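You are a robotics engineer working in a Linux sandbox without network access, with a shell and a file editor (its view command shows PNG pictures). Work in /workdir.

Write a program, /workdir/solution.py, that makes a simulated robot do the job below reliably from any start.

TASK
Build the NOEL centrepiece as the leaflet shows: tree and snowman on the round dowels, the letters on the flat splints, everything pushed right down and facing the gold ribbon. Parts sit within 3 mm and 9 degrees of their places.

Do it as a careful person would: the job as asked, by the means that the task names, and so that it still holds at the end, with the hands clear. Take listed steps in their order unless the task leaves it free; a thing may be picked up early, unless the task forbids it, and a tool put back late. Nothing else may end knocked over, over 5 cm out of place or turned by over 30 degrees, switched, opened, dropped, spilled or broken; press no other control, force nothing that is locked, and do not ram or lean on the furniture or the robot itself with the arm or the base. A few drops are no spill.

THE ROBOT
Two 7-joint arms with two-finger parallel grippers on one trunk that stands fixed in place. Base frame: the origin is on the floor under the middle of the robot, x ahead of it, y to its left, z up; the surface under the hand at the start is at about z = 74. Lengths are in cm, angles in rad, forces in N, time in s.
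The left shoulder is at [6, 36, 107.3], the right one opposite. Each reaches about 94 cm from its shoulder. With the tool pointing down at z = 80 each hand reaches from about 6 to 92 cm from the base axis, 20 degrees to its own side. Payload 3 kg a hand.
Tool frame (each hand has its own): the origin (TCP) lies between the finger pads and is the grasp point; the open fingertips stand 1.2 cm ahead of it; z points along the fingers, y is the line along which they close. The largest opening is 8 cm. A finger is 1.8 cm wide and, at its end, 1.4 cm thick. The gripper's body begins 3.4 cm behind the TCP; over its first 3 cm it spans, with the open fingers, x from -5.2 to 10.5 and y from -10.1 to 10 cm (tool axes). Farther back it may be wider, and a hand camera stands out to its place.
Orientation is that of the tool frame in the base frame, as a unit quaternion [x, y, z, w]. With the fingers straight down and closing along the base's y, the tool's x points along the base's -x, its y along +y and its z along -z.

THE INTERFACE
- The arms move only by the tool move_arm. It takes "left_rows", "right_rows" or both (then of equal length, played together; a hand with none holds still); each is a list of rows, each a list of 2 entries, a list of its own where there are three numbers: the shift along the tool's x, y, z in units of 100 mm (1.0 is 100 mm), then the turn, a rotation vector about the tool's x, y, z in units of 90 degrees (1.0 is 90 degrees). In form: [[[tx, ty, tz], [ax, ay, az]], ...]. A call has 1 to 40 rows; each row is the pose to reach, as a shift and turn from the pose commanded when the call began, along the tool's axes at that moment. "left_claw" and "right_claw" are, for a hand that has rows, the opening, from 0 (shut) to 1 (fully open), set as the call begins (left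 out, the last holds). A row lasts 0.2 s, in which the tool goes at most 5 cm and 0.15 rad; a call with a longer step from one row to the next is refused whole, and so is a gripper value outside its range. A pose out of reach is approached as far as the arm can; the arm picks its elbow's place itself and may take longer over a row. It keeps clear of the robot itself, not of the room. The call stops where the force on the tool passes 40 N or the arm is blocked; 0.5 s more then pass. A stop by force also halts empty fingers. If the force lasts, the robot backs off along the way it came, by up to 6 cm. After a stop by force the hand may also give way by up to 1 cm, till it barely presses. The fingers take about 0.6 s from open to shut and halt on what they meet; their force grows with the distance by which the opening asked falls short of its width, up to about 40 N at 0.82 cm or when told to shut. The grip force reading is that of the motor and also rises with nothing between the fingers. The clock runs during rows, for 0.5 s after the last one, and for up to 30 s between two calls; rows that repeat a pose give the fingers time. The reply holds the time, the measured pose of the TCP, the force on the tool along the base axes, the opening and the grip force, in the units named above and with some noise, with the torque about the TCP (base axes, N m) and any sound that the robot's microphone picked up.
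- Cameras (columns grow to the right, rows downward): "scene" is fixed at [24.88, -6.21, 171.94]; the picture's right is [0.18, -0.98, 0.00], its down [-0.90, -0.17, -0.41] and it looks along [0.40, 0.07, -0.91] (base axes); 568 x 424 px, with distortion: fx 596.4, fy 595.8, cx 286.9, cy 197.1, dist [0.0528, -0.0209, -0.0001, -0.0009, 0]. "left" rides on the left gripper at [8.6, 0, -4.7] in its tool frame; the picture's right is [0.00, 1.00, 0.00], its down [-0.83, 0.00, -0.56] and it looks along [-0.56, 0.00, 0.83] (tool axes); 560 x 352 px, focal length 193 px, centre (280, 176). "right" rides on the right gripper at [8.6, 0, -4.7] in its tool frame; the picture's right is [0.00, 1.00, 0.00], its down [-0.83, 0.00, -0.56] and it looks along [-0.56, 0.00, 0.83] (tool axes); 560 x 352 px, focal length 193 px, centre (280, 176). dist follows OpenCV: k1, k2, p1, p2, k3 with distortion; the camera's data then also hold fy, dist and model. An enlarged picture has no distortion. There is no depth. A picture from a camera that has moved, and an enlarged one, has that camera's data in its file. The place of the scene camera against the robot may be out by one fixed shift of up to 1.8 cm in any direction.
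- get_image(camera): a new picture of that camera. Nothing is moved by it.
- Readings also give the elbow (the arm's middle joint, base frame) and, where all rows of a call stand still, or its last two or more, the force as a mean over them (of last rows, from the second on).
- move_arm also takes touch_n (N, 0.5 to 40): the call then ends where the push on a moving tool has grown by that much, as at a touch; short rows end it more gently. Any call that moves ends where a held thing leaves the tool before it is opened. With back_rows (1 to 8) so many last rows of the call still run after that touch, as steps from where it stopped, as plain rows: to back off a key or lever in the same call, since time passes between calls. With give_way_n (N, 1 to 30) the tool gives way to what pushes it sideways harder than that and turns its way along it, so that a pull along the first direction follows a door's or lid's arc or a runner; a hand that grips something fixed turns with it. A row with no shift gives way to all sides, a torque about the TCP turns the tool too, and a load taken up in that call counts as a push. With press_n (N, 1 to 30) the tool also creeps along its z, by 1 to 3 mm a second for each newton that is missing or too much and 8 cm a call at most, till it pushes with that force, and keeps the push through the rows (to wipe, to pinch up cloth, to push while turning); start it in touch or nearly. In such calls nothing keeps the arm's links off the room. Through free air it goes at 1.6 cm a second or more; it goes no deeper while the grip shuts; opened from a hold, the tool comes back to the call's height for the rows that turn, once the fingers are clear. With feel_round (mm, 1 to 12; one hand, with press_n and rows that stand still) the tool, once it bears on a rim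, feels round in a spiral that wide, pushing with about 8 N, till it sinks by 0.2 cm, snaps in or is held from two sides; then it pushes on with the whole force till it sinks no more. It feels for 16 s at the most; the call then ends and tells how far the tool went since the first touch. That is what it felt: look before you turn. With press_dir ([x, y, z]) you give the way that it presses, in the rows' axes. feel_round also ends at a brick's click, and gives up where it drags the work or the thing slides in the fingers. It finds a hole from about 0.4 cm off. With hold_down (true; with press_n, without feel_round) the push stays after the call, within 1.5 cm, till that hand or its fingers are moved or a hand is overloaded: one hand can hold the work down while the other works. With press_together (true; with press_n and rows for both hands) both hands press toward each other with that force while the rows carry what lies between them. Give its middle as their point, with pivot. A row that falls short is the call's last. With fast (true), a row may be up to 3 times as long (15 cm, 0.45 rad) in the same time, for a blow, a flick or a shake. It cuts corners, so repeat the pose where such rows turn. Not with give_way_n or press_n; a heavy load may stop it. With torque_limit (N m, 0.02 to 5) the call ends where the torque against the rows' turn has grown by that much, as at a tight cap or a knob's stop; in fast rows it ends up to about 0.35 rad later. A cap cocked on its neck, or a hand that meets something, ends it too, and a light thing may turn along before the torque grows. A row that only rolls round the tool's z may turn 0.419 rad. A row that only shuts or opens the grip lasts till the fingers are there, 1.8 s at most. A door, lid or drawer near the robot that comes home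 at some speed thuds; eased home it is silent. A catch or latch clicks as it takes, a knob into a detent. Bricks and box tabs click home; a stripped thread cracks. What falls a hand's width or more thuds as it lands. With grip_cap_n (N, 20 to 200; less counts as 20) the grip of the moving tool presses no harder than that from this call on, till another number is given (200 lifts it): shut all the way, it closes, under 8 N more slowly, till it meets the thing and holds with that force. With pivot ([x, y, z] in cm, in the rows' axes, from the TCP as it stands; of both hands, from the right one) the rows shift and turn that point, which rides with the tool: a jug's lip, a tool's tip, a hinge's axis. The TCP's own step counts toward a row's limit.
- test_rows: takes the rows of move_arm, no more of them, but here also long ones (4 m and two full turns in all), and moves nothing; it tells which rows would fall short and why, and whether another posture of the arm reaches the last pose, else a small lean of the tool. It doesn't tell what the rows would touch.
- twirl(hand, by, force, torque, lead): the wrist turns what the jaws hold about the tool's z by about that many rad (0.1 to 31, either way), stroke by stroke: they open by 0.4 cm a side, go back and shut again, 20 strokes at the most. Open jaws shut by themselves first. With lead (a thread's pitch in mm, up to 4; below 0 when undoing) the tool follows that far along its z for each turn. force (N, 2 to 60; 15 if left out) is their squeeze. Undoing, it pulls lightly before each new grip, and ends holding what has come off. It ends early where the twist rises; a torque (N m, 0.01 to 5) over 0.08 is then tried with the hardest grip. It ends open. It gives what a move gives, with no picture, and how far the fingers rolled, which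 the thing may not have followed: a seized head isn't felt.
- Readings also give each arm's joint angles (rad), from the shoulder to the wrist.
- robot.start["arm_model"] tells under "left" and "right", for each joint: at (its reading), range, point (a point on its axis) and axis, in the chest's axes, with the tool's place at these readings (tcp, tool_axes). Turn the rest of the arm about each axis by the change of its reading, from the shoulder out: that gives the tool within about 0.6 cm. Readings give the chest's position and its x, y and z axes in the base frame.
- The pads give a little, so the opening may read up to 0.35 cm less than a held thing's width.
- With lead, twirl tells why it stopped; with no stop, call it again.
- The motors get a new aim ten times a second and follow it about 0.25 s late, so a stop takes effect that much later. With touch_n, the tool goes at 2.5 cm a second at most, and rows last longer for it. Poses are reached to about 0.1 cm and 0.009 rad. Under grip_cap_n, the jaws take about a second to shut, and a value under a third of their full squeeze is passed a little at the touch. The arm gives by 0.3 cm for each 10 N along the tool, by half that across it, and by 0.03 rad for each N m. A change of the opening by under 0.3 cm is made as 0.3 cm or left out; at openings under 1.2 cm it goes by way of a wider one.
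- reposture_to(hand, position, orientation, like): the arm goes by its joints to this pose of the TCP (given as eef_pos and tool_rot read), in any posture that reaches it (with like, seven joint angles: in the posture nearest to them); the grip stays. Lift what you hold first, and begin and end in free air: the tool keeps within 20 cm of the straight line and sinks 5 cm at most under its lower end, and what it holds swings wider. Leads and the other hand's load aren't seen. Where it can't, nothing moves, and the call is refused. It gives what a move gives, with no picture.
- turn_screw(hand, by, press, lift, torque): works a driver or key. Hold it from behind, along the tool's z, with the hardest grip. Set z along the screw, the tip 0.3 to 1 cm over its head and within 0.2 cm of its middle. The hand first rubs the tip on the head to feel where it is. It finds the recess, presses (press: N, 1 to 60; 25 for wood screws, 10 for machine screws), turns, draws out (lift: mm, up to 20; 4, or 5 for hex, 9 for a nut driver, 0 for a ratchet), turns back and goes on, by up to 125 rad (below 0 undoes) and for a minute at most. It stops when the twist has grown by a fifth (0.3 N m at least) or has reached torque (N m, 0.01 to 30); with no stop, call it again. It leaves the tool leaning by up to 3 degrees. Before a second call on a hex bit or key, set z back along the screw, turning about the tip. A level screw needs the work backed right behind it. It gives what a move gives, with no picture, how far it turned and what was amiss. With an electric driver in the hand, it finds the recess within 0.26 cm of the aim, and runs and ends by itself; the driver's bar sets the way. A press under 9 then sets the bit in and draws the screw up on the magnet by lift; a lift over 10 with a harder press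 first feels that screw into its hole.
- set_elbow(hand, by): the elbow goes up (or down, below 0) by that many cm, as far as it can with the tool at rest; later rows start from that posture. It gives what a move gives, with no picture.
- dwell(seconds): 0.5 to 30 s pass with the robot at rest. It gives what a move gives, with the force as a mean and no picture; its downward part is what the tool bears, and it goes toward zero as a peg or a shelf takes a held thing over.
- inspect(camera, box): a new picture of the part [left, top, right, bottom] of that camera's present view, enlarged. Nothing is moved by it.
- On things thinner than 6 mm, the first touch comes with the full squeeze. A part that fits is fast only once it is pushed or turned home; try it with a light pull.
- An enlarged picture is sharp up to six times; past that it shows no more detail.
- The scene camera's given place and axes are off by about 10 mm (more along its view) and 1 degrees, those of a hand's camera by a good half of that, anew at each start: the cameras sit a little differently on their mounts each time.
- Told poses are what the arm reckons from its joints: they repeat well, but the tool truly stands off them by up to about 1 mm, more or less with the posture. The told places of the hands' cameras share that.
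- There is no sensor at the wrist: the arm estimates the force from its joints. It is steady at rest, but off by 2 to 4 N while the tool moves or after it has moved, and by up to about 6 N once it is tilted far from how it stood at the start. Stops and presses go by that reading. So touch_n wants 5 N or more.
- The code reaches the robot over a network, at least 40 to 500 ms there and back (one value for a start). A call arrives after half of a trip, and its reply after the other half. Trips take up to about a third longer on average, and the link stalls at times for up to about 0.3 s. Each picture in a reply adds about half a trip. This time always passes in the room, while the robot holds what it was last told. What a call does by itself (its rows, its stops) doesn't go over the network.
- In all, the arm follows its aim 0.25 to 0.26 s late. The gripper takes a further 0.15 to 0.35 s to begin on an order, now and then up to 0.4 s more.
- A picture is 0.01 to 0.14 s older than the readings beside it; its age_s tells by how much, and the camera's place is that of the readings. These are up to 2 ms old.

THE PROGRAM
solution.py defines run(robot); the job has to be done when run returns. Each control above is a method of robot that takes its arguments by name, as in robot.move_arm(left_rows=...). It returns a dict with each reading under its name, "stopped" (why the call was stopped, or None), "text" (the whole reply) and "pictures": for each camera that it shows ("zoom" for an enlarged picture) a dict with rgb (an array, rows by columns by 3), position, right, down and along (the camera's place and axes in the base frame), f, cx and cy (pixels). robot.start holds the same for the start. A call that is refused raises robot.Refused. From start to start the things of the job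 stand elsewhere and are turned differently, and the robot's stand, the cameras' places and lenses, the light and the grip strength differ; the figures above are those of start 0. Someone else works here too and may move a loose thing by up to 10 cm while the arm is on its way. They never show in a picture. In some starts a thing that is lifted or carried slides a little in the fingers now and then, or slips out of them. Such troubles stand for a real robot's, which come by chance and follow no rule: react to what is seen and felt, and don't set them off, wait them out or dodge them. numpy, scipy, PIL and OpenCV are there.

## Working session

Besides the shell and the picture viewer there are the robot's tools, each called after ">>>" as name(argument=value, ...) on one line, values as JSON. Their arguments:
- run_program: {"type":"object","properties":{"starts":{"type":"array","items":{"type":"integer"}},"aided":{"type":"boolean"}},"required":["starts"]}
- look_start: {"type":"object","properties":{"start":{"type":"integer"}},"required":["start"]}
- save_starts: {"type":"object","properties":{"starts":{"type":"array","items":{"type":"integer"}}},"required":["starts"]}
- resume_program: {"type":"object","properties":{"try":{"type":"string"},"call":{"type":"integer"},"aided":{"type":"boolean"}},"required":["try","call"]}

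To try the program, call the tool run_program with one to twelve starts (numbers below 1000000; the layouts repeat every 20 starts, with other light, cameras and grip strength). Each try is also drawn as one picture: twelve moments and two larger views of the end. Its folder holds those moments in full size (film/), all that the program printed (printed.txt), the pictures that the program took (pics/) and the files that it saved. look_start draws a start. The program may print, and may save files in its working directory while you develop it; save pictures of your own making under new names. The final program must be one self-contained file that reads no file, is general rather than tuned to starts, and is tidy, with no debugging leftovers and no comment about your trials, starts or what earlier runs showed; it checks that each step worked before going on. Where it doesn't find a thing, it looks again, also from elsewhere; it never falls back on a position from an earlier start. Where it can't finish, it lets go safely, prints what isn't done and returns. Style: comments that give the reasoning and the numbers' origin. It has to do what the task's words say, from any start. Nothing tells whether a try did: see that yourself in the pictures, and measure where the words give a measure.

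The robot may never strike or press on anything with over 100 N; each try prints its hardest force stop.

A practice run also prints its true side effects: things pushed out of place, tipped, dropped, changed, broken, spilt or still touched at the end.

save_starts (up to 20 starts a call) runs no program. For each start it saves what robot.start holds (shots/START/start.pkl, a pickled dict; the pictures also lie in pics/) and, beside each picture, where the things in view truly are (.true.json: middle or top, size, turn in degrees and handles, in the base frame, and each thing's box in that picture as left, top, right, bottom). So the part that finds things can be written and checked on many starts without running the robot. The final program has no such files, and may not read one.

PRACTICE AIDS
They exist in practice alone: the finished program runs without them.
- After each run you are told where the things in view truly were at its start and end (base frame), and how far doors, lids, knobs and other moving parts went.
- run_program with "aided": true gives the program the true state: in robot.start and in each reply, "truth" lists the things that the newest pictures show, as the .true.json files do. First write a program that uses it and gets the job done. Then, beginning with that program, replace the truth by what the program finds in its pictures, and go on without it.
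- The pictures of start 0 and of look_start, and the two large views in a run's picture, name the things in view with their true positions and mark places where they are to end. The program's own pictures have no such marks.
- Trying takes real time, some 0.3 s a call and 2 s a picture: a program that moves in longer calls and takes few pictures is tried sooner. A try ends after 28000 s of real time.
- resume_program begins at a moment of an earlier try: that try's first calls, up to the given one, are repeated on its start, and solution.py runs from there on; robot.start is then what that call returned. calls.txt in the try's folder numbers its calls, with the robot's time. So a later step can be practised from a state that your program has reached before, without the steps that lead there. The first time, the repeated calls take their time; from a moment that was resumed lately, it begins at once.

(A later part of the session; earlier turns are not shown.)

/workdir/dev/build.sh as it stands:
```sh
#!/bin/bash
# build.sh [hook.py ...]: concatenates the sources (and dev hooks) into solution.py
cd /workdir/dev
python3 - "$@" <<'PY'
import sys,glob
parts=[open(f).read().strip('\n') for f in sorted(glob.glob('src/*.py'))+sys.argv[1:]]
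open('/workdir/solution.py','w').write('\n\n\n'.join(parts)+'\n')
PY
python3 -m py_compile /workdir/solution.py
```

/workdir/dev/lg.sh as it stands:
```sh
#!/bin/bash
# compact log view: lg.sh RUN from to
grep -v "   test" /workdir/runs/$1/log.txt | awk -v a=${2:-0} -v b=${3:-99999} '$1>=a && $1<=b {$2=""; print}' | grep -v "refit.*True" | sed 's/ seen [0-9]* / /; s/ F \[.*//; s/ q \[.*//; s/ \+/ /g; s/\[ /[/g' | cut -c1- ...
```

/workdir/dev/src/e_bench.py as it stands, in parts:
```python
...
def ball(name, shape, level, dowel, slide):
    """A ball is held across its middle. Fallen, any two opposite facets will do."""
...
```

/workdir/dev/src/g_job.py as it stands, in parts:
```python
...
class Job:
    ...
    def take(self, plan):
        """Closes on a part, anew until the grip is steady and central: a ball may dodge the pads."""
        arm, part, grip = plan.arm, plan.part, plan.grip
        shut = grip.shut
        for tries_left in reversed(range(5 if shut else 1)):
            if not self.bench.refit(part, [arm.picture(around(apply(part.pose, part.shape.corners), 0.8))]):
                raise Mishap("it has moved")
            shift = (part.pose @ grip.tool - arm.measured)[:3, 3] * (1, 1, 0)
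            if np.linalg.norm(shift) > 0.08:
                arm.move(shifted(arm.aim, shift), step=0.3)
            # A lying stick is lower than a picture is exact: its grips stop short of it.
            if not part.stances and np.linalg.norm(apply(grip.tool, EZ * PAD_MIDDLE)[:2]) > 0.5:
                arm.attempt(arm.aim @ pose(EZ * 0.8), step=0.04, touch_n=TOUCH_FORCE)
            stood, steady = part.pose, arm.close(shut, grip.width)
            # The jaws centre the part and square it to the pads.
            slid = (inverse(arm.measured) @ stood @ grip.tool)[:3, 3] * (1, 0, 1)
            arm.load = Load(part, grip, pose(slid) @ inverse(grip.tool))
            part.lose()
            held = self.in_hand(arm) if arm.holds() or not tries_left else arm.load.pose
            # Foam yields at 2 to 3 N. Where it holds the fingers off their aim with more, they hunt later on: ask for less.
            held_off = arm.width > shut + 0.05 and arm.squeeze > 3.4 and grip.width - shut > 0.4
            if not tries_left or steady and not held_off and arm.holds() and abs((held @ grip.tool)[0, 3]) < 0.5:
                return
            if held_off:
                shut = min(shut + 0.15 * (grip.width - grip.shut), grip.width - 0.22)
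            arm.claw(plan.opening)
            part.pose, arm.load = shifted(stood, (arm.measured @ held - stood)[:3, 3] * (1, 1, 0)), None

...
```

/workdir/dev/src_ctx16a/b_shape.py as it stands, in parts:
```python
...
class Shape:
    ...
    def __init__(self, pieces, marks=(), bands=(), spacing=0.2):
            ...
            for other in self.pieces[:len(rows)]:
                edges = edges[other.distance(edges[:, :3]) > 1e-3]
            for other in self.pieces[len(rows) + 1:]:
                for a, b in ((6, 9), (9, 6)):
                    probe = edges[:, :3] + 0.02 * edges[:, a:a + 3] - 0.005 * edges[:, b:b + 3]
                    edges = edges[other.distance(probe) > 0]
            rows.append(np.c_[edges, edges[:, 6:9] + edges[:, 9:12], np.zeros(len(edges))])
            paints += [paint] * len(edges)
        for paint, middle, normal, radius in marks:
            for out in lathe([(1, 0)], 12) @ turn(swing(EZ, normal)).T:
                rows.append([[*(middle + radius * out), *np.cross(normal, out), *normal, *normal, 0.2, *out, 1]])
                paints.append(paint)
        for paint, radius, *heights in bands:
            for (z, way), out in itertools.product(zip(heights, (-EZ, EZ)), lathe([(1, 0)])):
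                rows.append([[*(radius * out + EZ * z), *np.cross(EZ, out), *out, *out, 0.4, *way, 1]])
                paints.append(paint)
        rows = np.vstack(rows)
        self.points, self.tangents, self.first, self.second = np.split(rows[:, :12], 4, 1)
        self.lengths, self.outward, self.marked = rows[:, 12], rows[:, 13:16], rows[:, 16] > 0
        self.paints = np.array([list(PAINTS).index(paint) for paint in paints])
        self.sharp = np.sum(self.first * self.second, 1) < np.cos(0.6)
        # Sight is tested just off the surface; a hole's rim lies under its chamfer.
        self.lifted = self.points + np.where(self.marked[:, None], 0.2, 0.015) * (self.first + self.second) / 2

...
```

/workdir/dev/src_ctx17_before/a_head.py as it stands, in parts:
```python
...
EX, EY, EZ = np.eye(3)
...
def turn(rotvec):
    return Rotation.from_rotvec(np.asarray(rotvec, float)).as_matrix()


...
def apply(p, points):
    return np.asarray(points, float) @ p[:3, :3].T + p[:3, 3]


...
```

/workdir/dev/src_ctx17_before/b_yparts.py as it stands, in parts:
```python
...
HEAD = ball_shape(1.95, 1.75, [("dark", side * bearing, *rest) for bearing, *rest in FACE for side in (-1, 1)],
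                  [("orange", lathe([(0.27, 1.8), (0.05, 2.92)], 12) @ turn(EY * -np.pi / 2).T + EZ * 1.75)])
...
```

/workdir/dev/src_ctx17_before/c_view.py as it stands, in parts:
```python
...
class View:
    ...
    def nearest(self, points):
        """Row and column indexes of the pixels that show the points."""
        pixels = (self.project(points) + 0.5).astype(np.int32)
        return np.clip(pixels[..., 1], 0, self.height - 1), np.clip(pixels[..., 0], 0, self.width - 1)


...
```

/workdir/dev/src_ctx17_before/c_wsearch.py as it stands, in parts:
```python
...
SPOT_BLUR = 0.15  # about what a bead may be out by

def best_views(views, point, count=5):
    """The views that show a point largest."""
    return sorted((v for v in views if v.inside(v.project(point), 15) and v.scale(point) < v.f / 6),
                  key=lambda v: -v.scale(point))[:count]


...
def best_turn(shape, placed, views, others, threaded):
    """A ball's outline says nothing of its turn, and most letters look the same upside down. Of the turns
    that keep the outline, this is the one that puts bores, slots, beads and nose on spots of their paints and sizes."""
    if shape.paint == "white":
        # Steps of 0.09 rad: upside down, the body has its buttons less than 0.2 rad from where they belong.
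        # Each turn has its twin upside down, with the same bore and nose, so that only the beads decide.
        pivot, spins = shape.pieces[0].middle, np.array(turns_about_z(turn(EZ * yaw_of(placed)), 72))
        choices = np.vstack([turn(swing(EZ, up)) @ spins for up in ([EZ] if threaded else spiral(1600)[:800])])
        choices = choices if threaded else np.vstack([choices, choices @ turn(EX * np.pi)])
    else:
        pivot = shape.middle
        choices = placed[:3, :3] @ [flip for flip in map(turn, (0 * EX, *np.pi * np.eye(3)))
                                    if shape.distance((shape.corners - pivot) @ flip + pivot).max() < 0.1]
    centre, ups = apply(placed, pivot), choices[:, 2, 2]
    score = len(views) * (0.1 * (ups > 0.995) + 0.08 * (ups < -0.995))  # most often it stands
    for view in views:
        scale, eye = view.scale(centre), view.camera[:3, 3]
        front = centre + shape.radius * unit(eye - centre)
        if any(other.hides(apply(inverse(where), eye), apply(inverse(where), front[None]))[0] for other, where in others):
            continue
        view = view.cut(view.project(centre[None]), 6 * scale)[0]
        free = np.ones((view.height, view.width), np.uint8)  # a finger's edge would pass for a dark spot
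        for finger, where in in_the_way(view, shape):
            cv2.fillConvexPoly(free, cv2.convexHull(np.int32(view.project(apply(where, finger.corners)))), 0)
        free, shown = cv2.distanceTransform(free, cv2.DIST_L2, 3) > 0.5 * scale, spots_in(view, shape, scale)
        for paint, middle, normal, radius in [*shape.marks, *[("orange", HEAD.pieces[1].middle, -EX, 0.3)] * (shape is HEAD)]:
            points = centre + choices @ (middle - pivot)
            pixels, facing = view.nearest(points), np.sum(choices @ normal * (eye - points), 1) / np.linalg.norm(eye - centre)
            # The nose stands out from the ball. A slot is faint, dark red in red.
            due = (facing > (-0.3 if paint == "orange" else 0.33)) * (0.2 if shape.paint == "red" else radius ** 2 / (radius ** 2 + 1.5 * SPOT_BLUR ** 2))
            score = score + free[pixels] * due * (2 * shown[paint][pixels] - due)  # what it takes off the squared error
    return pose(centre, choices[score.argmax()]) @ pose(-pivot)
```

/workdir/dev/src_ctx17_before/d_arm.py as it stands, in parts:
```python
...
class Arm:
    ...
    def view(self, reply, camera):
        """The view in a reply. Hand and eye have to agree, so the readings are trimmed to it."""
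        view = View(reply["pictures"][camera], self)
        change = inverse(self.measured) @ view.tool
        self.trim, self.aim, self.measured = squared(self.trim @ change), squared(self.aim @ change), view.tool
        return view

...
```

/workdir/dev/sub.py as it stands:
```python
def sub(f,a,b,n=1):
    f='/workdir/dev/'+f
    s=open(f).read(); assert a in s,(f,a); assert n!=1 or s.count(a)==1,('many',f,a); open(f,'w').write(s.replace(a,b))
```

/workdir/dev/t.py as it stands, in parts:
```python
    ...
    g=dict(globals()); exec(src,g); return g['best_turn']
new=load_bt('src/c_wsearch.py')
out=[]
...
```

```bash
cd /workdir/dev; cat > e.py <<'E'
from sub import sub
sub('src/c_wsearch.py','''        choices = choices if threaded else np.vstack([choices, choices @ turn(EX * np.pi)])
''','''        choices = choices if threaded else np.vstack([choices, choices @ turn(EX * np.pi)])
        # Lying on its face it shows no beads: then it is taken to lie as it was laid.
        expected = 0.02 * (np.abs(choices[:, 2, 2]) < 0.99) * (choices[:, :, 2] @ placed[:3, 2])
''')
sub('src/c_wsearch.py','''        pivot = shape.middle
        choices = placed''','''        pivot, expected = shape.middle, 0
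        choices = placed''')
sub('src/c_wsearch.py','(0.1 * (ups > 0.995) + 0.08 * (ups < -0.995))','(expected + 0.1 * (ups > 0.995) + 0.08 * (ups < -0.995))')
sub('src/c_wsearch.py','''        for paint, middle, normal, radius in [*shape.marks, *[("orange", HEAD.pieces[1].middle, -EX, 0.3)] * (shape is HEAD)]:
            points = centre + choices @ (middle - pivot)
            pixels, facing = view.nearest(points), np.sum(choices @ normal * (eye - points), 1) / np.linalg.norm(eye - centre)
            # The nose stands out from the ball. A slot is faint, dark red in red.
            due = (facing > (-0.3 if paint == "orange" else 0.33)) * (0.2 if shape.paint == "red" else radius ** 2 / (radius ** 2 + 1.5 * SPOT_BLUR ** 2))
            score = score + free[pixels] * due * (2 * shown[paint][pixels] - due)  # what it takes off the squared error
''','''        for paint, middle, normal, radius in marks:
            points = centre + choices @ (middle - pivot)
            facing = np.sum(choices @ normal * (eye - points), 1) / np.linalg.norm(eye - centre)
            # The blur dims a small spot, and a slot is faint, dark red in red. The nose stands out from the ball.
            strength = 0.2 if shape.paint == "red" else radius ** 2 / (radius ** 2 + 1.5 * SPOT_BLUR ** 2)
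            pixels, due = view.nearest(points), strength * (facing > (-0.3 if paint == "orange" else 0.33))
            score = score + free[pixels] * due * (2 * shown[paint][pixels] - due)  # what it takes off the squared error
''')
sub('src/c_wsearch.py','''    centre, ups = apply(placed, pivot), choices[:, 2, 2]
''','''    marks = [*shape.marks, ("orange", HEAD.pieces[1].middle, -EX, 0.3)] if shape is HEAD else shape.marks
    centre, ups = apply(placed, pivot), choices[:, 2, 2]
''')
sub('src/c_wsearch.py','''out by

def best_views''','''out by


def best_views''')
sub('src/g_job.py','''            # Foam yields at 2 to 3 N. Where it holds the fingers off their aim with more, they hunt later on: ask for less.
            held_off = arm.width > shut + 0.05 and arm.squeeze > 3.4 and grip.width - shut > 0.4
''','''            # Foam yields at 2 to 3 N. Where it holds the fingers off their aim with more, they hunt later on:
            # ask for less. A ball would slide all the sooner for that.
            held_off = arm.width > shut + 0.05 and arm.squeeze > 3.4 and grip.width - shut > 0.4 and not part.ball
''')
E
python3 e.py; cat t.py | head -30; timeout 500 python3 t.py head | tail -8
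```

```text
from lib import *
import inspect,re,sys
def load_bt(path):
    src=open(path).read(); src=src[src.index('def best_turn'):].replace('return pose(centre, choices[score.argmax()]) @ pose(-pivot)','return choices,score')
    g=dict(globals()); exec(src,g); return g['best_turn']
new=load_bt('src/c_wsearch.py')
out=[]
for f in sorted(glob.glob('/workdir/runs/0[56]*/ov/*study_%s.pkl'%sys.argv[1])):
    if '058_start111' in f and int(f.split('/')[-1][:3])>84: continue
    d=ov(f); X=d['X']; sh=d['part'].shape
    c,s=new(sh,X,d['views'],d['bench'].solids(d['part']),False)
    B=c[s.argmax()]; ang=np.arccos(np.clip((np.einsum('nij,ij->n',c,B)-1)/2,-1,1))
    m=s.max()-s[ang>0.6].max(); diff=np.degrees(gap(X,pose(X[:3,3],B))[1])
    out.append((m,diff,s.max(),f[14:-4],np.degrees(np.arccos(B[2,2].clip(-1,1))),np.degrees(tilt_of(X)),len(d['views'])))
out.sort()
print(len(out),np.percentile([o[0] for o in out],[5,25,50,75]))
for k,o in enumerate(out):
    if k<12 or o[1]>12 or o[5]>170: print('margin %.2f diff %3.0f best %.2f %s tilt new %.0f old %.0f n%d'%o)
margin 0.50 diff   1 best 4.95 060_start119/ov/174_study_head tilt new 180 old 179 n4
margin 0.54 diff   2 best 4.82 060_start117/ov/111_study_head tilt new 180 old 179 n4
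margin 0.55 diff 180 best 4.66 060_start119/ov/131_study_head tilt new 0 old 179 n4
margin 0.55 diff 180 best 5.57 060_start113/ov/074_study_head tilt new 0 old 179 n4
margin 0.55 diff   2 best 4.48 060_start113/ov/083_study_head tilt new 180 old 179 n4
margin 0.58 diff   3 best 4.49 060_start119/ov/113_study_head tilt new 180 old 178 n4
margin 0.67 diff   2 best 5.39 051_start74/ov/098_study_head tilt new 180 old 179 n4
margin 0.70 diff   1 best 3.73 060_start113/ov/087_study_head tilt new 180 old 179 n4
```

```bash
cd /workdir/dev; ./build.sh hook_log.py; cp -r src src_ctx17a
```

```text
(no output)
```

>>> run_program(starts=[121,122,123,124,125,126,127,128])

```text
start 121: the program ran to its end; ended at 2010 s after 1587 calls; force stops 1, the hardest at 40 N; side effects: none; picture: runs/062_start121/film.png
truly, at the start (base frame, cm): round bamboo dowel middle [54.1, 33.9, 80.4], turned -90.0 degrees; round bamboo dowel middle [54.1, 30.0, 80.4], turned -90.0 degrees; flat bamboo splint middle [34.3, 36.8, 76.5], turned -90.0 degrees; flat bamboo splint middle [34.3, 34.2, 76.5], turned -90.0 degrees; flat bamboo splint middle [34.3, 31.6, 76.5], turned -90.0 degrees; flat bamboo splint middle [34.3, 29.0, 76.5], turned -90.0 degrees; largest green tree tier middle [45.8, 24.0, 75.9], turned -90.0 degrees; large green tree tier middle [32.9, 43.8, 75.7], turned -178.0 degrees; small green tree tier middle [49.5, 40.6, 75.9], turned -52.0 degrees; smallest green tree tier middle [37.8, 23.8, 75.9], turned -90.0 degrees; gold tree star middle [54.2, 22.0, 77.1], turned -90.0 degrees; snowman body middle [53.7, -8.0, 77.1], turned -103.0 degrees; snowman head middle [42.7, -31.6, 76.6], turned -168.0 degrees; black snowman hat middle [30.4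, -24.0, 75.9], turned 77.0 degrees; red letter n middle [45.9, -26.3, 78.0], turned 2.0 degrees; red letter o middle [36.3, -15.3, 78.0], turned -90.0 degrees
truly, at the end (base frame, cm): largest green tree tier middle [43.3, 12.2, 78.7], turned -107.0 degrees; large green tree tier middle [43.3, 12.2, 80.7], turned 105.0 degrees; small green tree tier middle [43.3, 12.2, 82.7], turned -75.0 degrees; smallest green tree tier middle [43.3, 12.2, 84.7], turned -75.0 degrees; gold tree star middle [43.3, 12.3, 87.9], turned -89.0 degrees; snowman body middle [43.4, -2.1, 79.9], turned -90.0 degrees; snowman head middle [42.9, -2.1, 83.9], turned -90.0 degrees; black snowman hat middle [43.4, -2.1, 86.7], turned 85.0 degrees; red letter n middle [37.1, 13.9, 80.8], turned -90.0 degrees; red letter o middle [37.2, 7.6, 80.8], turned -90.0 degrees; red letter e middle [37.3, 1.6, 80.8], turned -90.0 degrees; red letter l middle [37.3, -4.1, 80.8], turned -90.0 degrees
the N: stopped in row 4 (left hand): the held thing left the tool; the commanded pose is now the measured one
the L: it is not in the hand
The centrepiece is built.

start 122: the program ran to its end; ended at 2259 s after 1771 calls; force stops 0; side effects: noel n on the floor; picture: runs/062_start122/film.png
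truly, at the start (base frame, cm): round bamboo dowel middle [59.1, 18.9, 80.4], turned -90.0 degrees; round bamboo dowel middle [59.1, 15.0, 80.4], turned -90.0 degrees; largest green tree tier middle [50.8, 9.0, 75.9], turned -90.0 degrees; large green tree tier middle [50.8, 17.0, 75.9], turned -90.0 degrees; small green tree tier middle [34.0, 22.7, 75.9], turned -115.0 degrees; smallest green tree tier middle [42.8, 8.8, 75.9], turned -90.0 degrees; gold tree star middle [59.2, 7.0, 77.1], turned -90.0 degrees; snowman body middle [57.5, -28.0, 77.1], turned -166.0 degrees; snowman head middle [44.6, -39.7, 76.6], turned -12.0 degrees; black snowman hat middle [61.9, -39.1, 75.9], turned 73.0 degrees; red letter n middle [52.6, -44.1, 78.0], turned 139.0 degrees; red letter o middle [43.1, -33.2, 78.0], turned -147.0 degrees; red letter e middle [35.9, -44.2, 78.0], turned -106.0 degrees; red letter l middle [53.8, -34.3, 78.0], turned -16.0 degrees; white foam plinth middle [45.8, -10.0, 76.3], turned -90.0 degrees; centrepiece work board middle [48.8, -10.0, 75.6], turned -90.0 degrees
truly, at the end (base frame, cm): flat bamboo splint middle [42.2, -19.1, 77.2], turned 90.0 degrees; largest green tree tier middle [48.4, -2.9, 78.7], turned -105.0 degrees; large green tree tier middle [48.4, -2.9, 80.7], turned -108.0 degrees; small green tree tier middle [48.4, -2.9, 82.7], turned 136.0 degrees; smallest green tree tier middle [48.4, -2.9, 84.7], turned -89.0 degrees; gold tree star middle [48.4, -2.9, 87.9], turned -89.0 degrees; snowman body middle [48.5, -17.2, 79.9], turned -90.0 degrees; snowman head middle [47.9, -17.2, 83.9], turned -90.0 degrees; black snowman hat middle [48.5, -17.2, 86.7], turned -133.0 degrees; red letter n middle [33.3, 0.1, 1.3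], turned 52.0 degrees; red letter o middle [43.1, -33.2, 78.0], turned -147.0 degrees; red letter e middle [35.9, -44.2, 78.0], turned -106.0 degrees; red letter l middle [53.8, -34.3, 78.0], turned -16.0 degrees
the small tier: it can't be made out in the hand
the small tier: it has moved
the star: stopped in row 7 (left hand): the held thing left the tool; the commanded pose is now the measured one
the N: it is not in the hand
Not done: the N, the L, the O, the E

start 123: the program ran to its end; ended at 1823 s after 1479 calls; force stops 0; side effects: none; picture: runs/062_start123/film.png
truly, at the start (base frame, cm): round bamboo dowel middle [74.1, 33.9, 80.4], turned -90.0 degrees; round bamboo dowel middle [74.3, 30.1, 80.4], turned -90.0 degrees; largest green tree tier middle [65.8, 24.0, 75.9], turned -90.0 degrees; large green tree tier middle [77.1, 40.0, 75.9], turned 179.0 degrees; small green tree tier middle [49.9, 31.8, 75.9], turned 159.0 degrees; smallest green tree tier middle [57.5, 25.7, 75.9], turned -25.0 degrees; gold tree star middle [74.2, 22.0, 77.1], turned -90.0 degrees; snowman body middle [75.4, -7.6, 77.1], turned 138.0 degrees; snowman head middle [56.0, -22.4, 76.6], turned 146.0 degrees; black snowman hat middle [70.5, -27.1, 75.9], turned -113.0 degrees; red letter n middle [64.8, -24.4, 78.0], turned -90.0 degrees; red letter o middle [56.3, -15.4, 78.0], turned -90.0 degrees; red letter e middle [58.9, -31.8, 78.0], turned -113.0 degrees; red letter l middle [62.9, -18.6, 78.0], turned 155.0 degrees; white foam plinth middle [60.8, 5.0, 76.3], turned -90.0 degrees; centrepiece work board middle [63.8, 5.0, 75.6], turned -90.0 degrees
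truly, at the end (base frame, cm): largest green tree tier middle [63.4, 12.1, 78.7], turned -91.0 degrees; large green tree tier middle [63.5, 12.1, 80.7], turned -179.0 degrees; small green tree tier middle [63.4, 12.1, 82.7], turned 109.0 degrees; smallest green tree tier middle [63.4, 12.1, 84.7], turned -59.0 degrees; gold tree star middle [63.5, 12.1, 87.9], turned -89.0 degrees; snowman body middle [63.5, -2.2, 79.9], turned -90.0 degrees; snowman head middle [62.9, -2.2, 83.9], turned -90.0 degrees; black snowman hat middle [63.4, -2.2, 86.7], turned 161.0 degrees; red letter n middle [57.3, 13.8, 80.8], turned -90.0 degrees; red letter o middle [57.2, 7.5, 80.8], turned -90.0 degrees; red letter e middle [57.3, 1.5, 80.8], turned -90.0 degrees; red letter l middle [57.2, -4.2, 80.8], turned -90.0 degrees
The centrepiece is built.

start 124: the program ran to its end; ended at 1772 s after 1474 calls; force stops 0; side effects: none; picture: runs/062_start124/film.png
truly, at the start (base frame, cm): round bamboo dowel middle [59.1, 18.9, 80.4], turned -90.0 degrees; round bamboo dowel middle [59.1, 15.0, 80.4], turned -90.0 degrees; largest green tree tier middle [50.8, 9.0, 75.9], turned -90.0 degrees; large green tree tier middle [34.9, 27.8, 75.9], turned 79.0 degrees; small green tree tier middle [33.3, -0.6, 75.7], turned -169.0 degrees; smallest green tree tier middle [42.8, 8.8, 75.9], turned -90.0 degrees; gold tree star middle [62.3, 13.7, 77.1], turned 97.0 degrees; snowman body middle [68.3, -35.5, 76.2], turned -165.0 degrees; snowman head middle [54.7, -34.7, 76.6], turned -124.0 degrees; black snowman hat middle [60.2, -46.2, 75.9], turned 101.0 degrees; red letter n middle [49.2, -43.6, 78.0], turned 164.0 degrees; red letter o middle [43.5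, -29.1, 78.0], turned -63.0 degrees; red letter e middle [35.9, -46.1, 78.0], turned 28.0 degrees; red letter l middle [50.8, -27.9, 78.0], turned 93.0 degrees; centrepiece leaflet middle [78.0, -5.6, 87.3], turned -92.0 degrees; centrepiece work board middle [48.8, -10.0, 75.6], turned -90.0 degrees
truly, at the end (base frame, cm): flat bamboo splint middle [42.3, -7.4, 77.2], turned -91.0 degrees; flat bamboo splint middle [42.3, 0.7, 77.2], turned -90.0 degrees; flat bamboo splint middle [42.2, -19.1, 77.2], turned -90.0 degrees; largest green tree tier middle [48.4, -2.8, 78.7], turned -107.0 degrees; large green tree tier middle [48.4, -2.8, 80.7], turned -62.0 degrees; small green tree tier middle [48.4, -2.8, 82.7], turned 42.0 degrees; smallest green tree tier middle [48.4, -2.8, 84.7], turned -102.0 degrees; gold tree star middle [48.4, -2.8, 87.9], turned 91.0 degrees; snowman body middle [48.4, -17.2, 79.9], turned -87.0 degrees; snowman head middle [47.9, -17.2, 83.9], turned -87.0 degrees; black snowman hat middle [48.5, -17.2, 86.7], turned 148.0 degrees; red letter n middle [42.2, -1.2, 80.8], turned -90.0 degrees; red letter o middle [42.3, -7.4, 80.8], turned -90.0 degrees; red letter e middle [42.3, -13.4, 80.8], turned -90.0 degrees; red letter l middle [42.3, -19.1, 80.8], turned -90.0 degrees
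the smallest tier: it has moved
The centrepiece is built.

start 125: the program ran to its end; ended at 2329 s after 1763 calls; force stops 0; side effects: none; picture: runs/062_start125/film.png
truly, at the start (base frame, cm): round bamboo dowel middle [54.1, 28.9, 80.4], turned -90.0 degrees; round bamboo dowel middle [54.1, 25.0, 80.4], turned -90.0 degrees; flat bamboo splint middle [34.3, 31.8, 76.5], turned -90.0 degrees; flat bamboo splint middle [34.3, 29.2, 76.5], turned -90.0 degrees; flat bamboo splint middle [34.3, 26.6, 76.5], turned -90.0 degrees; flat bamboo splint middle [34.3, 24.0, 76.5], turned -90.0 degrees; largest green tree tier middle [45.8, 19.0, 75.9], turned -90.0 degrees; large green tree tier middle [55.8, 39.1, 75.6], turned -83.0 degrees; small green tree tier middle [36.5, 38.5, 75.8], turned -12.0 degrees; smallest green tree tier middle [37.5, 20.4, 75.9], turned 84.0 degrees; gold tree star middle [54.2, 17.0, 77.1], turned -90.0 degrees; snowman body middle [54.0, -11.1, 77.1], turned 20.0 degrees; snowman head middle [53.9, -35.3, 76.6], turned 39.0 degrees; black snowman hat middle [45.7, -35.3, 75.9], turned -113.0 degrees; red letter n middle [44.8, -29.3, 78.0], turned -90.0 degrees; red letter o middle [36.3, -20.3, 78.0], turned -90.0 degrees
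truly, at the end (base frame, cm): largest green tree tier middle [43.4, 7.3, 78.7], turned -90.0 degrees; large green tree tier middle [43.4, 7.3, 80.7], turned 143.0 degrees; small green tree tier middle [43.4, 7.3, 82.7], turned -160.0 degrees; smallest green tree tier middle [43.4, 7.3, 84.7], turned 82.0 degrees; gold tree star middle [43.4, 7.3, 87.9], turned -90.0 degrees; snowman body middle [43.4, -7.2, 79.9], turned -90.0 degrees; snowman head middle [42.9, -7.2, 83.9], turned -90.0 degrees; black snowman hat middle [43.4, -7.2, 86.7], turned 141.0 degrees; red letter n middle [37.2, 8.9, 80.8], turned -90.0 degrees; red letter o middle [37.2, 2.6, 80.8], turned -90.0 degrees; red letter e middle [37.2, -3.3, 80.8], turned -90.0 degrees; red letter l middle [37.2, -9.1, 80.8], turned -90.0 degrees
the head: something has been moved
the O: stopped in row 3 (right hand): the held thing left the tool; the commanded pose is now the measured one
the O: the fingers have no room
The centrepiece is built.

start 126: the program ran to its end; ended at 1812 s after 1421 calls; force stops 0; side effects: none; picture: runs/062_start126/film.png
truly, at the start (base frame, cm): round bamboo dowel middle [59.1, 18.9, 80.4], turned -90.0 degrees; round bamboo dowel middle [59.1, 15.0, 80.4], turned -90.0 degrees; largest green tree tier middle [50.8, 9.0, 75.9], turned -90.0 degrees; large green tree tier middle [46.0, 18.2, 75.9], turned -90.0 degrees; small green tree tier middle [34.9, 22.7, 75.9], turned -46.0 degrees; smallest green tree tier middle [45.3, 12.4, 75.9], turned 108.0 degrees; gold tree star middle [59.2, 7.0, 77.1], turned -90.0 degrees; snowman body middle [59.2, -26.5, 77.1], turned -90.0 degrees; snowman head middle [46.8, -36.8, 76.6], turned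 67.0 degrees; black snowman hat middle [62.1, -35.4, 75.9], turned -19.0 degrees; red letter n middle [53.0, -41.4, 78.0], turned 78.0 degrees; red letter o middle [43.6, -29.0, 78.0], turned 34.0 degrees; red letter e middle [35.7, -38.6, 78.0], turned 90.0 degrees; red letter l middle [51.8, -30.2, 78.0], turned 177.0 degrees; centrepiece leaflet middle [78.9, -11.3, 87.3], turned -100.0 degrees; centrepiece work board middle [48.8, -10.0, 75.6], turned -90.0 degrees
truly, at the end (base frame, cm): flat bamboo splint middle [42.3, -19.1, 77.2], turned 90.0 degrees; largest green tree tier middle [48.4, -2.8, 78.7], turned -135.0 degrees; large green tree tier middle [48.4, -2.8, 80.7], turned -143.0 degrees; small green tree tier middle [48.4, -2.8, 82.7], turned -106.0 degrees; smallest green tree tier middle [48.4, -2.8, 84.7], turned 60.0 degrees; gold tree star middle [48.4, -2.8, 87.9], turned -89.0 degrees; snowman body middle [48.4, -17.2, 79.9], turned -90.0 degrees; snowman head middle [47.9, -17.2, 83.9], turned -90.0 degrees; black snowman hat middle [48.4, -17.2, 86.7], turned -113.0 degrees; red letter n middle [42.2, -1.1, 80.8], turned -90.0 degrees; red letter o middle [42.2, -7.4, 80.8], turned 90.0 degrees; red letter e middle [42.2, -13.4, 80.8], turned -90.0 degrees; red letter l middle [42.3, -19.1, 80.8], turned -90.0 degrees
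The centrepiece is built.

start 127: the program ran to its end; ended at 1958 s after 1485 calls; force stops 0; side effects: none; picture: runs/062_start127/film.png
truly, at the start (base frame, cm): round bamboo dowel middle [54.1, 23.9, 80.4], turned -90.0 degrees; round bamboo dowel middle [54.1, 20.0, 80.4], turned -90.0 degrees; largest green tree tier middle [45.8, 14.0, 75.9], turned -90.0 degrees; large green tree tier middle [41.7, 25.4, 75.9], turned 173.0 degrees; small green tree tier middle [32.7, 34.2, 75.5], turned -129.0 degrees; smallest green tree tier middle [37.6, 16.3, 75.9], turned 170.0 degrees; gold tree star middle [54.2, 12.0, 77.1], turned -90.0 degrees; snowman body middle [66.1, -31.5, 76.2], turned -68.0 degrees; snowman head middle [53.6, -29.5, 76.6], turned -90.0 degrees; black snowman hat middle [35.1, -33.6, 75.9], turned -22.0 degrees; red letter n middle [47.4, -38.6, 78.0], turned 26.0 degrees; red letter o middle [36.3, -25.4, 78.0], turned -90.0 degrees; red letter e middle [38.4, -40.9, 78.0], turned 159.0 degrees; red letter l middle [46.0, -26.7, 78.0], turned 88.0 degrees; white foam plinth middle [40.8, -5.0, 76.3], turned -90.0 degrees; centrepiece work board middle [43.8, -5.0, 75.6], turned -90.0 degrees
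truly, at the end (base frame, cm): flat bamboo splint middle [37.3, -14.1, 77.2], turned 90.0 degrees; largest green tree tier middle [43.4, 2.2, 78.7], turned -104.0 degrees; large green tree tier middle [43.4, 2.2, 80.7], turned 131.0 degrees; small green tree tier middle [43.4, 2.2, 82.7], turned 180.0 degrees; smallest green tree tier middle [43.4, 2.2, 84.7], turned 122.0 degrees; gold tree star middle [43.4, 2.2, 87.9], turned -90.0 degrees; snowman body middle [43.4, -12.2, 79.9], turned -90.0 degrees; snowman head middle [42.9, -12.2, 83.9], turned -90.0 degrees; black snowman hat middle [43.4, -12.2, 86.7], turned -26.0 degrees; red letter n middle [37.2, 3.8, 80.8], turned -90.0 degrees; red letter o middle [37.3, -2.5, 80.8], turned -90.0 degrees; red letter e middle [37.3, -8.5, 80.8], turned -90.0 degrees; red letter l middle [37.3, -14.1, 80.8], turned -90.0 degrees
the small tier: it has moved
The centrepiece is built.

start 128: the program ran to its end; ended at 1779 s after 1512 calls; force stops 0; side effects: none; picture: runs/062_start128/film.png
truly, at the start (base frame, cm): round bamboo dowel middle [64.1, 33.9, 80.4], turned -90.0 degrees; round bamboo dowel middle [64.1, 30.0, 80.4], turned -90.0 degrees; flat bamboo splint middle [44.3, 36.8, 76.5], turned -90.0 degrees; flat bamboo splint middle [44.3, 34.2, 76.5], turned -90.0 degrees; flat bamboo splint middle [44.3, 29.0, 76.5], turned -90.0 degrees; largest green tree tier middle [55.8, 24.0, 75.9], turned -90.0 degrees; large green tree tier middle [37.6, 37.6, 75.6], turned -125.0 degrees; small green tree tier middle [50.5, 37.4, 75.9], turned -5.0 degrees; smallest green tree tier middle [48.7, 28.5, 75.9], turned -139.0 degrees; gold tree star middle [63.8, 0.1, 77.1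], turned -12.0 degrees; snowman body middle [62.9, -11.2, 77.1], turned -11.0 degrees; snowman head middle [68.8, -24.8, 76.6], turned 114.0 degrees; black snowman hat middle [47.2, -30.6, 75.9], turned 18.0 degrees; red letter n middle [61.0, -30.3, 78.0], turned 162.0 degrees; red letter o middle [46.3, -15.4, 78.0], turned -90.0 degrees; red letter e middle [53.4, -28.4, 78.0], turned 179.0 degrees
truly, at the end (base frame, cm): flat bamboo splint middle [47.3, -4.1, 77.2], turned 90.0 degrees; largest green tree tier middle [53.4, 12.1, 78.7], turned -112.0 degrees; large green tree tier middle [53.4, 12.1, 80.7], turned 1.0 degrees; small green tree tier middle [53.4, 12.1, 82.7], turned -30.0 degrees; smallest green tree tier middle [53.4, 12.1, 84.7], turned 156.0 degrees; gold tree star middle [53.4, 12.1, 87.9], turned -91.0 degrees; snowman body middle [53.5, -2.2, 79.9], turned -90.0 degrees; snowman head middle [52.9, -2.3, 83.9], turned -90.0 degrees; black snowman hat middle [53.4, -2.3, 86.7], turned 29.0 degrees; red letter n middle [47.3, 13.8, 80.8], turned -90.0 degrees; red letter o middle [47.2, 7.5, 80.8], turned -89.0 degrees; red letter e middle [47.2, 1.6, 80.8], turned -90.0 degrees; red letter l middle [47.3, -4.2, 80.8], turned -90.0 degrees
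the head: stopped in row 3 (right hand): the held thing left the tool; the commanded pose is now the measured one
The centrepiece is built.
```

```bash
cd /workdir/dev; ./lg.sh 062_start122 | grep -A28 "BUILD 14" | grep -v untwist; for s in 121 122 125 128; do echo == $s; ./lg.sh 062_start$s | grep -B9 -A1 "MISHAP step" | grep -v "untwist" | cut -c1-165; done
```

```text
1357 == BUILD 14 the N
1362 PICK the N right cost 0.77 w 2.0 open 3.4 at [0. 0. 5.6] from [57.8 -44. 77.9] yaw 45 to [56.5 -42.7 74.8] yaw -45 lean [0. -0.] rise 0.00
1386 close 1.85 True 1.96 6.0
1387 hand w 1.96 N 6.0 rel [0.1 -0. 0.09] [-0. 0.1 -0.1] [175] sc 0.97 n 1 z 80.77
1390 hand w 1.96 N 5.0 rel [0.1 0. 0.09] [0. 0.1 0. ] [176] sc 0.97 n 1 z 83.75
1395 hand w 1.94 N 4.8 rel [0.13 0. 0.1 ] [-0.1 0.2 -0. ] [177] sc 0.98 n 1 z 82.39
1397 let go w 1.96 6.7
1415 study the N (array([57.8, -44.1, 77.9]), 'up', array([0., 0., 1.]), 'yaw 44') [178] sc 0.90 d [-0.05 -0.07 -0.02] r [-0. 0.1 -0.6] n5
1416 PICK the N right cost 1.52 w 2.0 open 3.4 at [0. 0. 5.6] from [57.8 -44.1 77.9] yaw 134 to [42.1 0.6 77.6] yaw 90 lean [-24. -0.] rise 0.00
1432 close 1.85 True 1.89 2.2
1433 hand w 1.89 N 2.2 rel [-0.04 0.01 0.01] [0. 0.2 0. ] [181] sc 0.98 n 1 z 80.68
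1436 hand w 1.89 N 2.5 rel [-0.05 0.01 0.06] [-0. -0.1 0. ] [182] sc 0.97 n 1 z 83.67
1438 STOP ['heard: thud'] [38.12, 0.51, 95.17] [0.1, 0.5, -0.6]
1441 STOP ['heard: thud, thud'] [42.26, 6.08, 88.58] [-0.9, 1.1, -0.4]
1445 sight [0.08 -0.02 -0. ] [183] sc 0.78 d [-0.01 -0.01 -0.02] r [-0. 0.1 -0.2] n1
1450 hand w 1.96 N 0.1 n 0 z 97.38
1450 MISHAP in_hand it is not in the hand
1450 MISHAP insert it is not in the hand
1450 MISHAP step it is not in the hand
1487 find: missing ['the N'] found [] cpu 36
1513 find: missing ['the N'] found [] cpu 23
1541 find: missing ['the N'] found [] cpu 29
1565 find: missing ['the N'] found [] cpu 19
1592 find: missing ['the N'] found [] cpu 21
1616 find: missing ['the N'] found [] cpu 17
== 121
1055 == BUILD 14 the N
1058 PICK the N left cost 2.32 w 2.0 open 3.4 at [0. 0. 5.6] from [45.9 -26.4 77.9] yaw 2 to [37.2 15.6 77.6] yaw -90 lean [-24. 0.] rise 0.00
1075 close 1.85 True 1.92 3.0
1076 hand w 1.92 N 3.0 rel [-0.03 -0.02 0.01] [-0.1 1.8 0.2] [145] sc 0.96 n 1 z 80.80
1079 hand w 1.92 N 3.4 rel [-0.01 -0.03 0. ] [0.1 1.8 0.6] [146] sc 0.95 n 1 z 83.75
1081 STOP row 4 (left hand): the held thing left the tool ['heard: thud'] [44.05, -26.47, 96.71] [0.9, 1.2, -0.4]
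1084 sight MISHAP
1084 MISHAP sight stopped in row 4 (left hand): the held thing left the tool; the commanded pose is now the measured one
1084 MISHAP insert stopped in row 4 (left hand): the held thing left the tool; the commanded pose is now the measured one
1084 MISHAP step stopped in row 4 (left hand): the held thing left the tool; the commanded pose is now the measured one
1120 find: missing [] found [('the N', [46.0, -26.6, 77.9], 0)] cpu 16
--
1192 == BUILD 15 the L
1196 PICK the L left cost 1.60 w 1.6 open 3.0 at [0. 1.4 5.2] from [46. -14.5 77.8] yaw -112 to [37.2 -4.2 77.6] yaw -0 lean [-0. -12.] rise 0.00
1212 close 1.45 True 1.44 0.8
1213 hand w 1.44 N 0.8 rel [-0.03 0.12 -0.05] [0.1 -0. 0.3] [161] sc 0.95 n 1 z 80.29
1218 hand w 1.44 N 0.1 n 0 z 83.32
1218 MISHAP in_hand it is not in the hand
1218 MISHAP pick it is not in the hand
1218 MISHAP pick it is not in the hand
1218 MISHAP step it is not in the hand
1254 find: missing [] found [('the L', [46.0, -14.4, 77.9], 0)] cpu 9
== 122
316 == BUILD 4 the small tier
320 PICK the small tier right cost 0.95 w 3.6 open 5.0 at [0. 0. 1.2] from [33.9 22.6 75.8] yaw 141 to [48.3 -2.8 81.6] yaw 90 lean [0. -0.] rise 0.30
328 STOP row 2 (right hand): the held thing left the tool [] [33.99, 22.66, 76.34] [-0.8, 0.9, 1.9]
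334 close 2.95 True 2.99 2.2
335 hand w 2.99 N 2.2 [39] sc 0.32 n 48 z 76.41
335 MISHAP in_hand it can't be made out in the hand
335 MISHAP pick it can't be made out in the hand
335 MISHAP pick it can't be made out in the hand
335 MISHAP step it can't be made out in the hand
338 PUT AWAY
--
394 study the small tier (array([33.1, 23. , 75.6]), 'up', array([-0.47, -0. , 0.88]), 'yaw -180') [43] sc 0.96 d [0.04 -0.01 0.04] r [1.4 0.2 -2.4] n1
398 PICK the small tier right cost 1.09 w 3.6 open 5.0 at [0. 0. 1.2] from [33.1 23. 75.6] yaw -180 to [48.3 -2.8 81.6] yaw 60 lean [10. -6.] rise 0.27
406 STOP row 3 (right hand): the held thing left the tool [] [32.95, 23.06, 76.13] [-1.2, 0.7, 1.5]
412 close 2.95 True 2.98 2.3
413 hand w 2.98 N 2.3 rel [-1.02 0. 0.16] [-0.3 -25.9 -0.5] [46] sc 0.61 n 48 z 76.16
417 refit the small tier False [47] sc 0.30 d [0.31 0.07 0. ] r [0.4 0.6 7.2] n1
417 MISHAP pick it has moved
417 MISHAP pick it has moved
417 MISHAP step it has moved
447 find: missing [] found [('the small tier', [31.7, 23.1, 74.9], 0)] cpu 3
--
569 == BUILD 6 the star
570 PICK the star left cost 0.90 w 1.0 open 2.4 at [0. 0. 3.2] from [59.1 6.9 77. ] yaw -90 to [48.3 -2.8 85.6] yaw -90 lean [0. -0.] rise 0.00
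581 close 0.00 True 0.99 21.4
582 hand w 0.99 N 21.4 rel [-0.03 0.05 -0.02] [-0.1 -0.3 -0. ] [70] sc 0.85 n 1 z 78.31
585 hand w 0.99 N 21.4 rel [-0.02 0.05 -0.02] [-0.1 -0.5 -0.1] [71] sc 0.80 n 1 z 81.29
587 STOP row 7 (left hand): the held thing left the tool ['heard: thud'] [52.25, -2.8, 94.0] [0.4, 2.1, 0.5]
590 sight MISHAP
590 MISHAP sight stopped in row 7 (left hand): the held thing left the tool; the commanded pose is now the measured one
590 MISHAP insert stopped in row 7 (left hand): the held thing left the tool; the commanded pose is now the measured one
590 MISHAP step stopped in row 7 (left hand): the held thing left the tool; the commanded pose is now the measured one
626 find: missing [] found [('the star', [56.0, -2.4, 75.5], 96)] cpu 27
--
1432 close 1.85 True 1.89 2.2
1433 hand w 1.89 N 2.2 rel [-0.04 0.01 0.01] [0. 0.2 0. ] [181] sc 0.98 n 1 z 80.68
1436 hand w 1.89 N 2.5 rel [-0.05 0.01 0.06] [-0. -0.1 0. ] [182] sc 0.97 n 1 z 83.67
1438 STOP ['heard: thud'] [38.12, 0.51, 95.17] [0.1, 0.5, -0.6]
1441 STOP ['heard: thud, thud'] [42.26, 6.08, 88.58] [-0.9, 1.1, -0.4]
1445 sight [0.08 -0.02 -0. ] [183] sc 0.78 d [-0.01 -0.01 -0.02] r [-0. 0.1 -0.2] n1
1450 hand w 1.96 N 0.1 n 0 z 97.38
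1450 MISHAP in_hand it is not in the hand
1450 MISHAP insert it is not in the hand
1450 MISHAP step it is not in the hand
== 125
527 sink 0.55 True foot [-0.1 0.06 0.04]
531 let go w 4.75 0.1
558 examine the body (array([0.1 , 0.03, 0.08]), 'yaw -0.0 tilt 0.6') [73] sc 0.80 seen 152
558 == BUILD 8 the head
570 study the head (array([53.8, -35.2, 76.7]), 'up', array([0., 0., 1.]), 'yaw 129') [74] sc 0.86 d [0.05 0.03 0.08] r [0.3 -0.2 -0.5] n1
571 PICK the head right cost 0.73 w 3.9 open 5.3 at [-0. -0. 1.8] from [53.8 -35.2 76.7] yaw 129 to [43.4 -7.2 82.1] yaw -0 lean [0. -0.] rise 0.00
575 refit the head False [75] sc 0.06 d [0.12 -0.25 -0.01] r [-0.1 -0.3 0.7] n1
575 MISHAP pick something has been moved
575 MISHAP pick something has been moved
575 MISHAP step something has been moved
605 find: missing [] found [('the head', [52.1, -29.9, 76.6], 0)] cpu 2
--
1328 == BUILD 16 the O
1329 PICK the O right cost 1.15 w 2.0 open 3.4 at [0. -0.8 5.6] from [36.3 -20.2 77.9] yaw 90 to [37.2 2.6 77.6] yaw 90 lean [0. -0.] rise 0.00
1346 close 1.85 True 2.02 5.0
1347 hand w 2.02 N 5.0 rel [0.12 0.01 -0.02] [0.1 1.2 0. ] [174] sc 0.98 n 1 z 80.80
1350 hand w 2.02 N 4.6 rel [0.11 0.01 -0. ] [0.1 0.9 0. ] [175] sc 0.98 n 1 z 83.78
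1359 sight [0.06 0.14 0.09] [176] sc 0.86 d [0.03 0.08 -0.01] r [0. -0.1 0.1] n1
1362 hand w 1.94 N 2.4 rel [0.09 0.02 0.07] [0.1 1.5 -0.3] [177] sc 0.95 n 1 z 96.15
1363 STOP row 3 (right hand): the held thing left the tool [] [37.23, 1.83, 93.22] [-0.8, -0.1, 1.1]
1366 MISHAP insert stopped in row 3 (right hand): the held thing left the tool; the commanded pose is now the measured one
1366 MISHAP step stopped in row 3 (right hand): the held thing left the tool; the commanded pose is now the measured one
1402 find: missing [] found [('the O', [35.7, 1.6, 81.0], 33)] cpu 107
1416 study the O (array([35.7, 1.6, 81. ]), 'up', array([-0.46, -0.29, 0.84]), 'yaw 178') [179] sc 0.96 d [0.02 -0. 0.04] r [-0. -0.1 0.1] n5
1422 PICK the O left cost 1.45 w 2.0 open 3.4 at [0. 0. 5.9] from [35.7 1.6 81. ] yaw -95 to [54.9 2. 74.8] yaw -0 lean [-0. -12.] rise 0.00
1426 MISHAP pick the fingers have no room
1426 MISHAP pick the fingers have no room
1426 MISHAP step the fingers have no room
1446 study the O (array([35.7, 1.6, 81. ]), 'up', array([-0.46, -0.29, 0.84]), 'yaw 178') [181] sc 0.96 d [0.02 -0. 0. ] r [-0. -0.1 0.1] n5
== 128
656 hand w 2.96 N 3.3 rel [0.01 0.02 0.26] [0. -0.3 -0. ] [84] sc 0.95 n 1 z 79.97
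658 STOP row 17 (right hand): the held thing left the tool [] [61.45, -12.59, 91.21] [-0.2, 1.7, 0.6]
665 STOP row 2 (right hand): the held thing left the tool [] [57.69, -3.22, 92.41] [0.1, 1.3, 0.5]
666 STOP row 2 (right hand): the held thing left the tool [] [54.35, -5.55, 92.52] [-0.7, 1.6, -0.4]
667 STOP row 3 (right hand): the held thing left the tool [] [53.3, -6.16, 92.48] [0.0, 1.0, 0.4]
668 STOP row 3 (right hand): the held thing left the tool [] [53.3, -6.16, 92.47] [0.1, 1.0, 0.5]
668 sight MISHAP
668 MISHAP sight stopped in row 3 (right hand): the held thing left the tool; the commanded pose is now the measured one
668 MISHAP insert stopped in row 3 (right hand): the held thing left the tool; the commanded pose is now the measured one
668 MISHAP step stopped in row 3 (right hand): the held thing left the tool; the commanded pose is now the measured one
669 STOP row 3 (right hand): the held thing left the tool [] [37.98, 53.92, 122.09] [-1.0, -1.1, 0.0]
```

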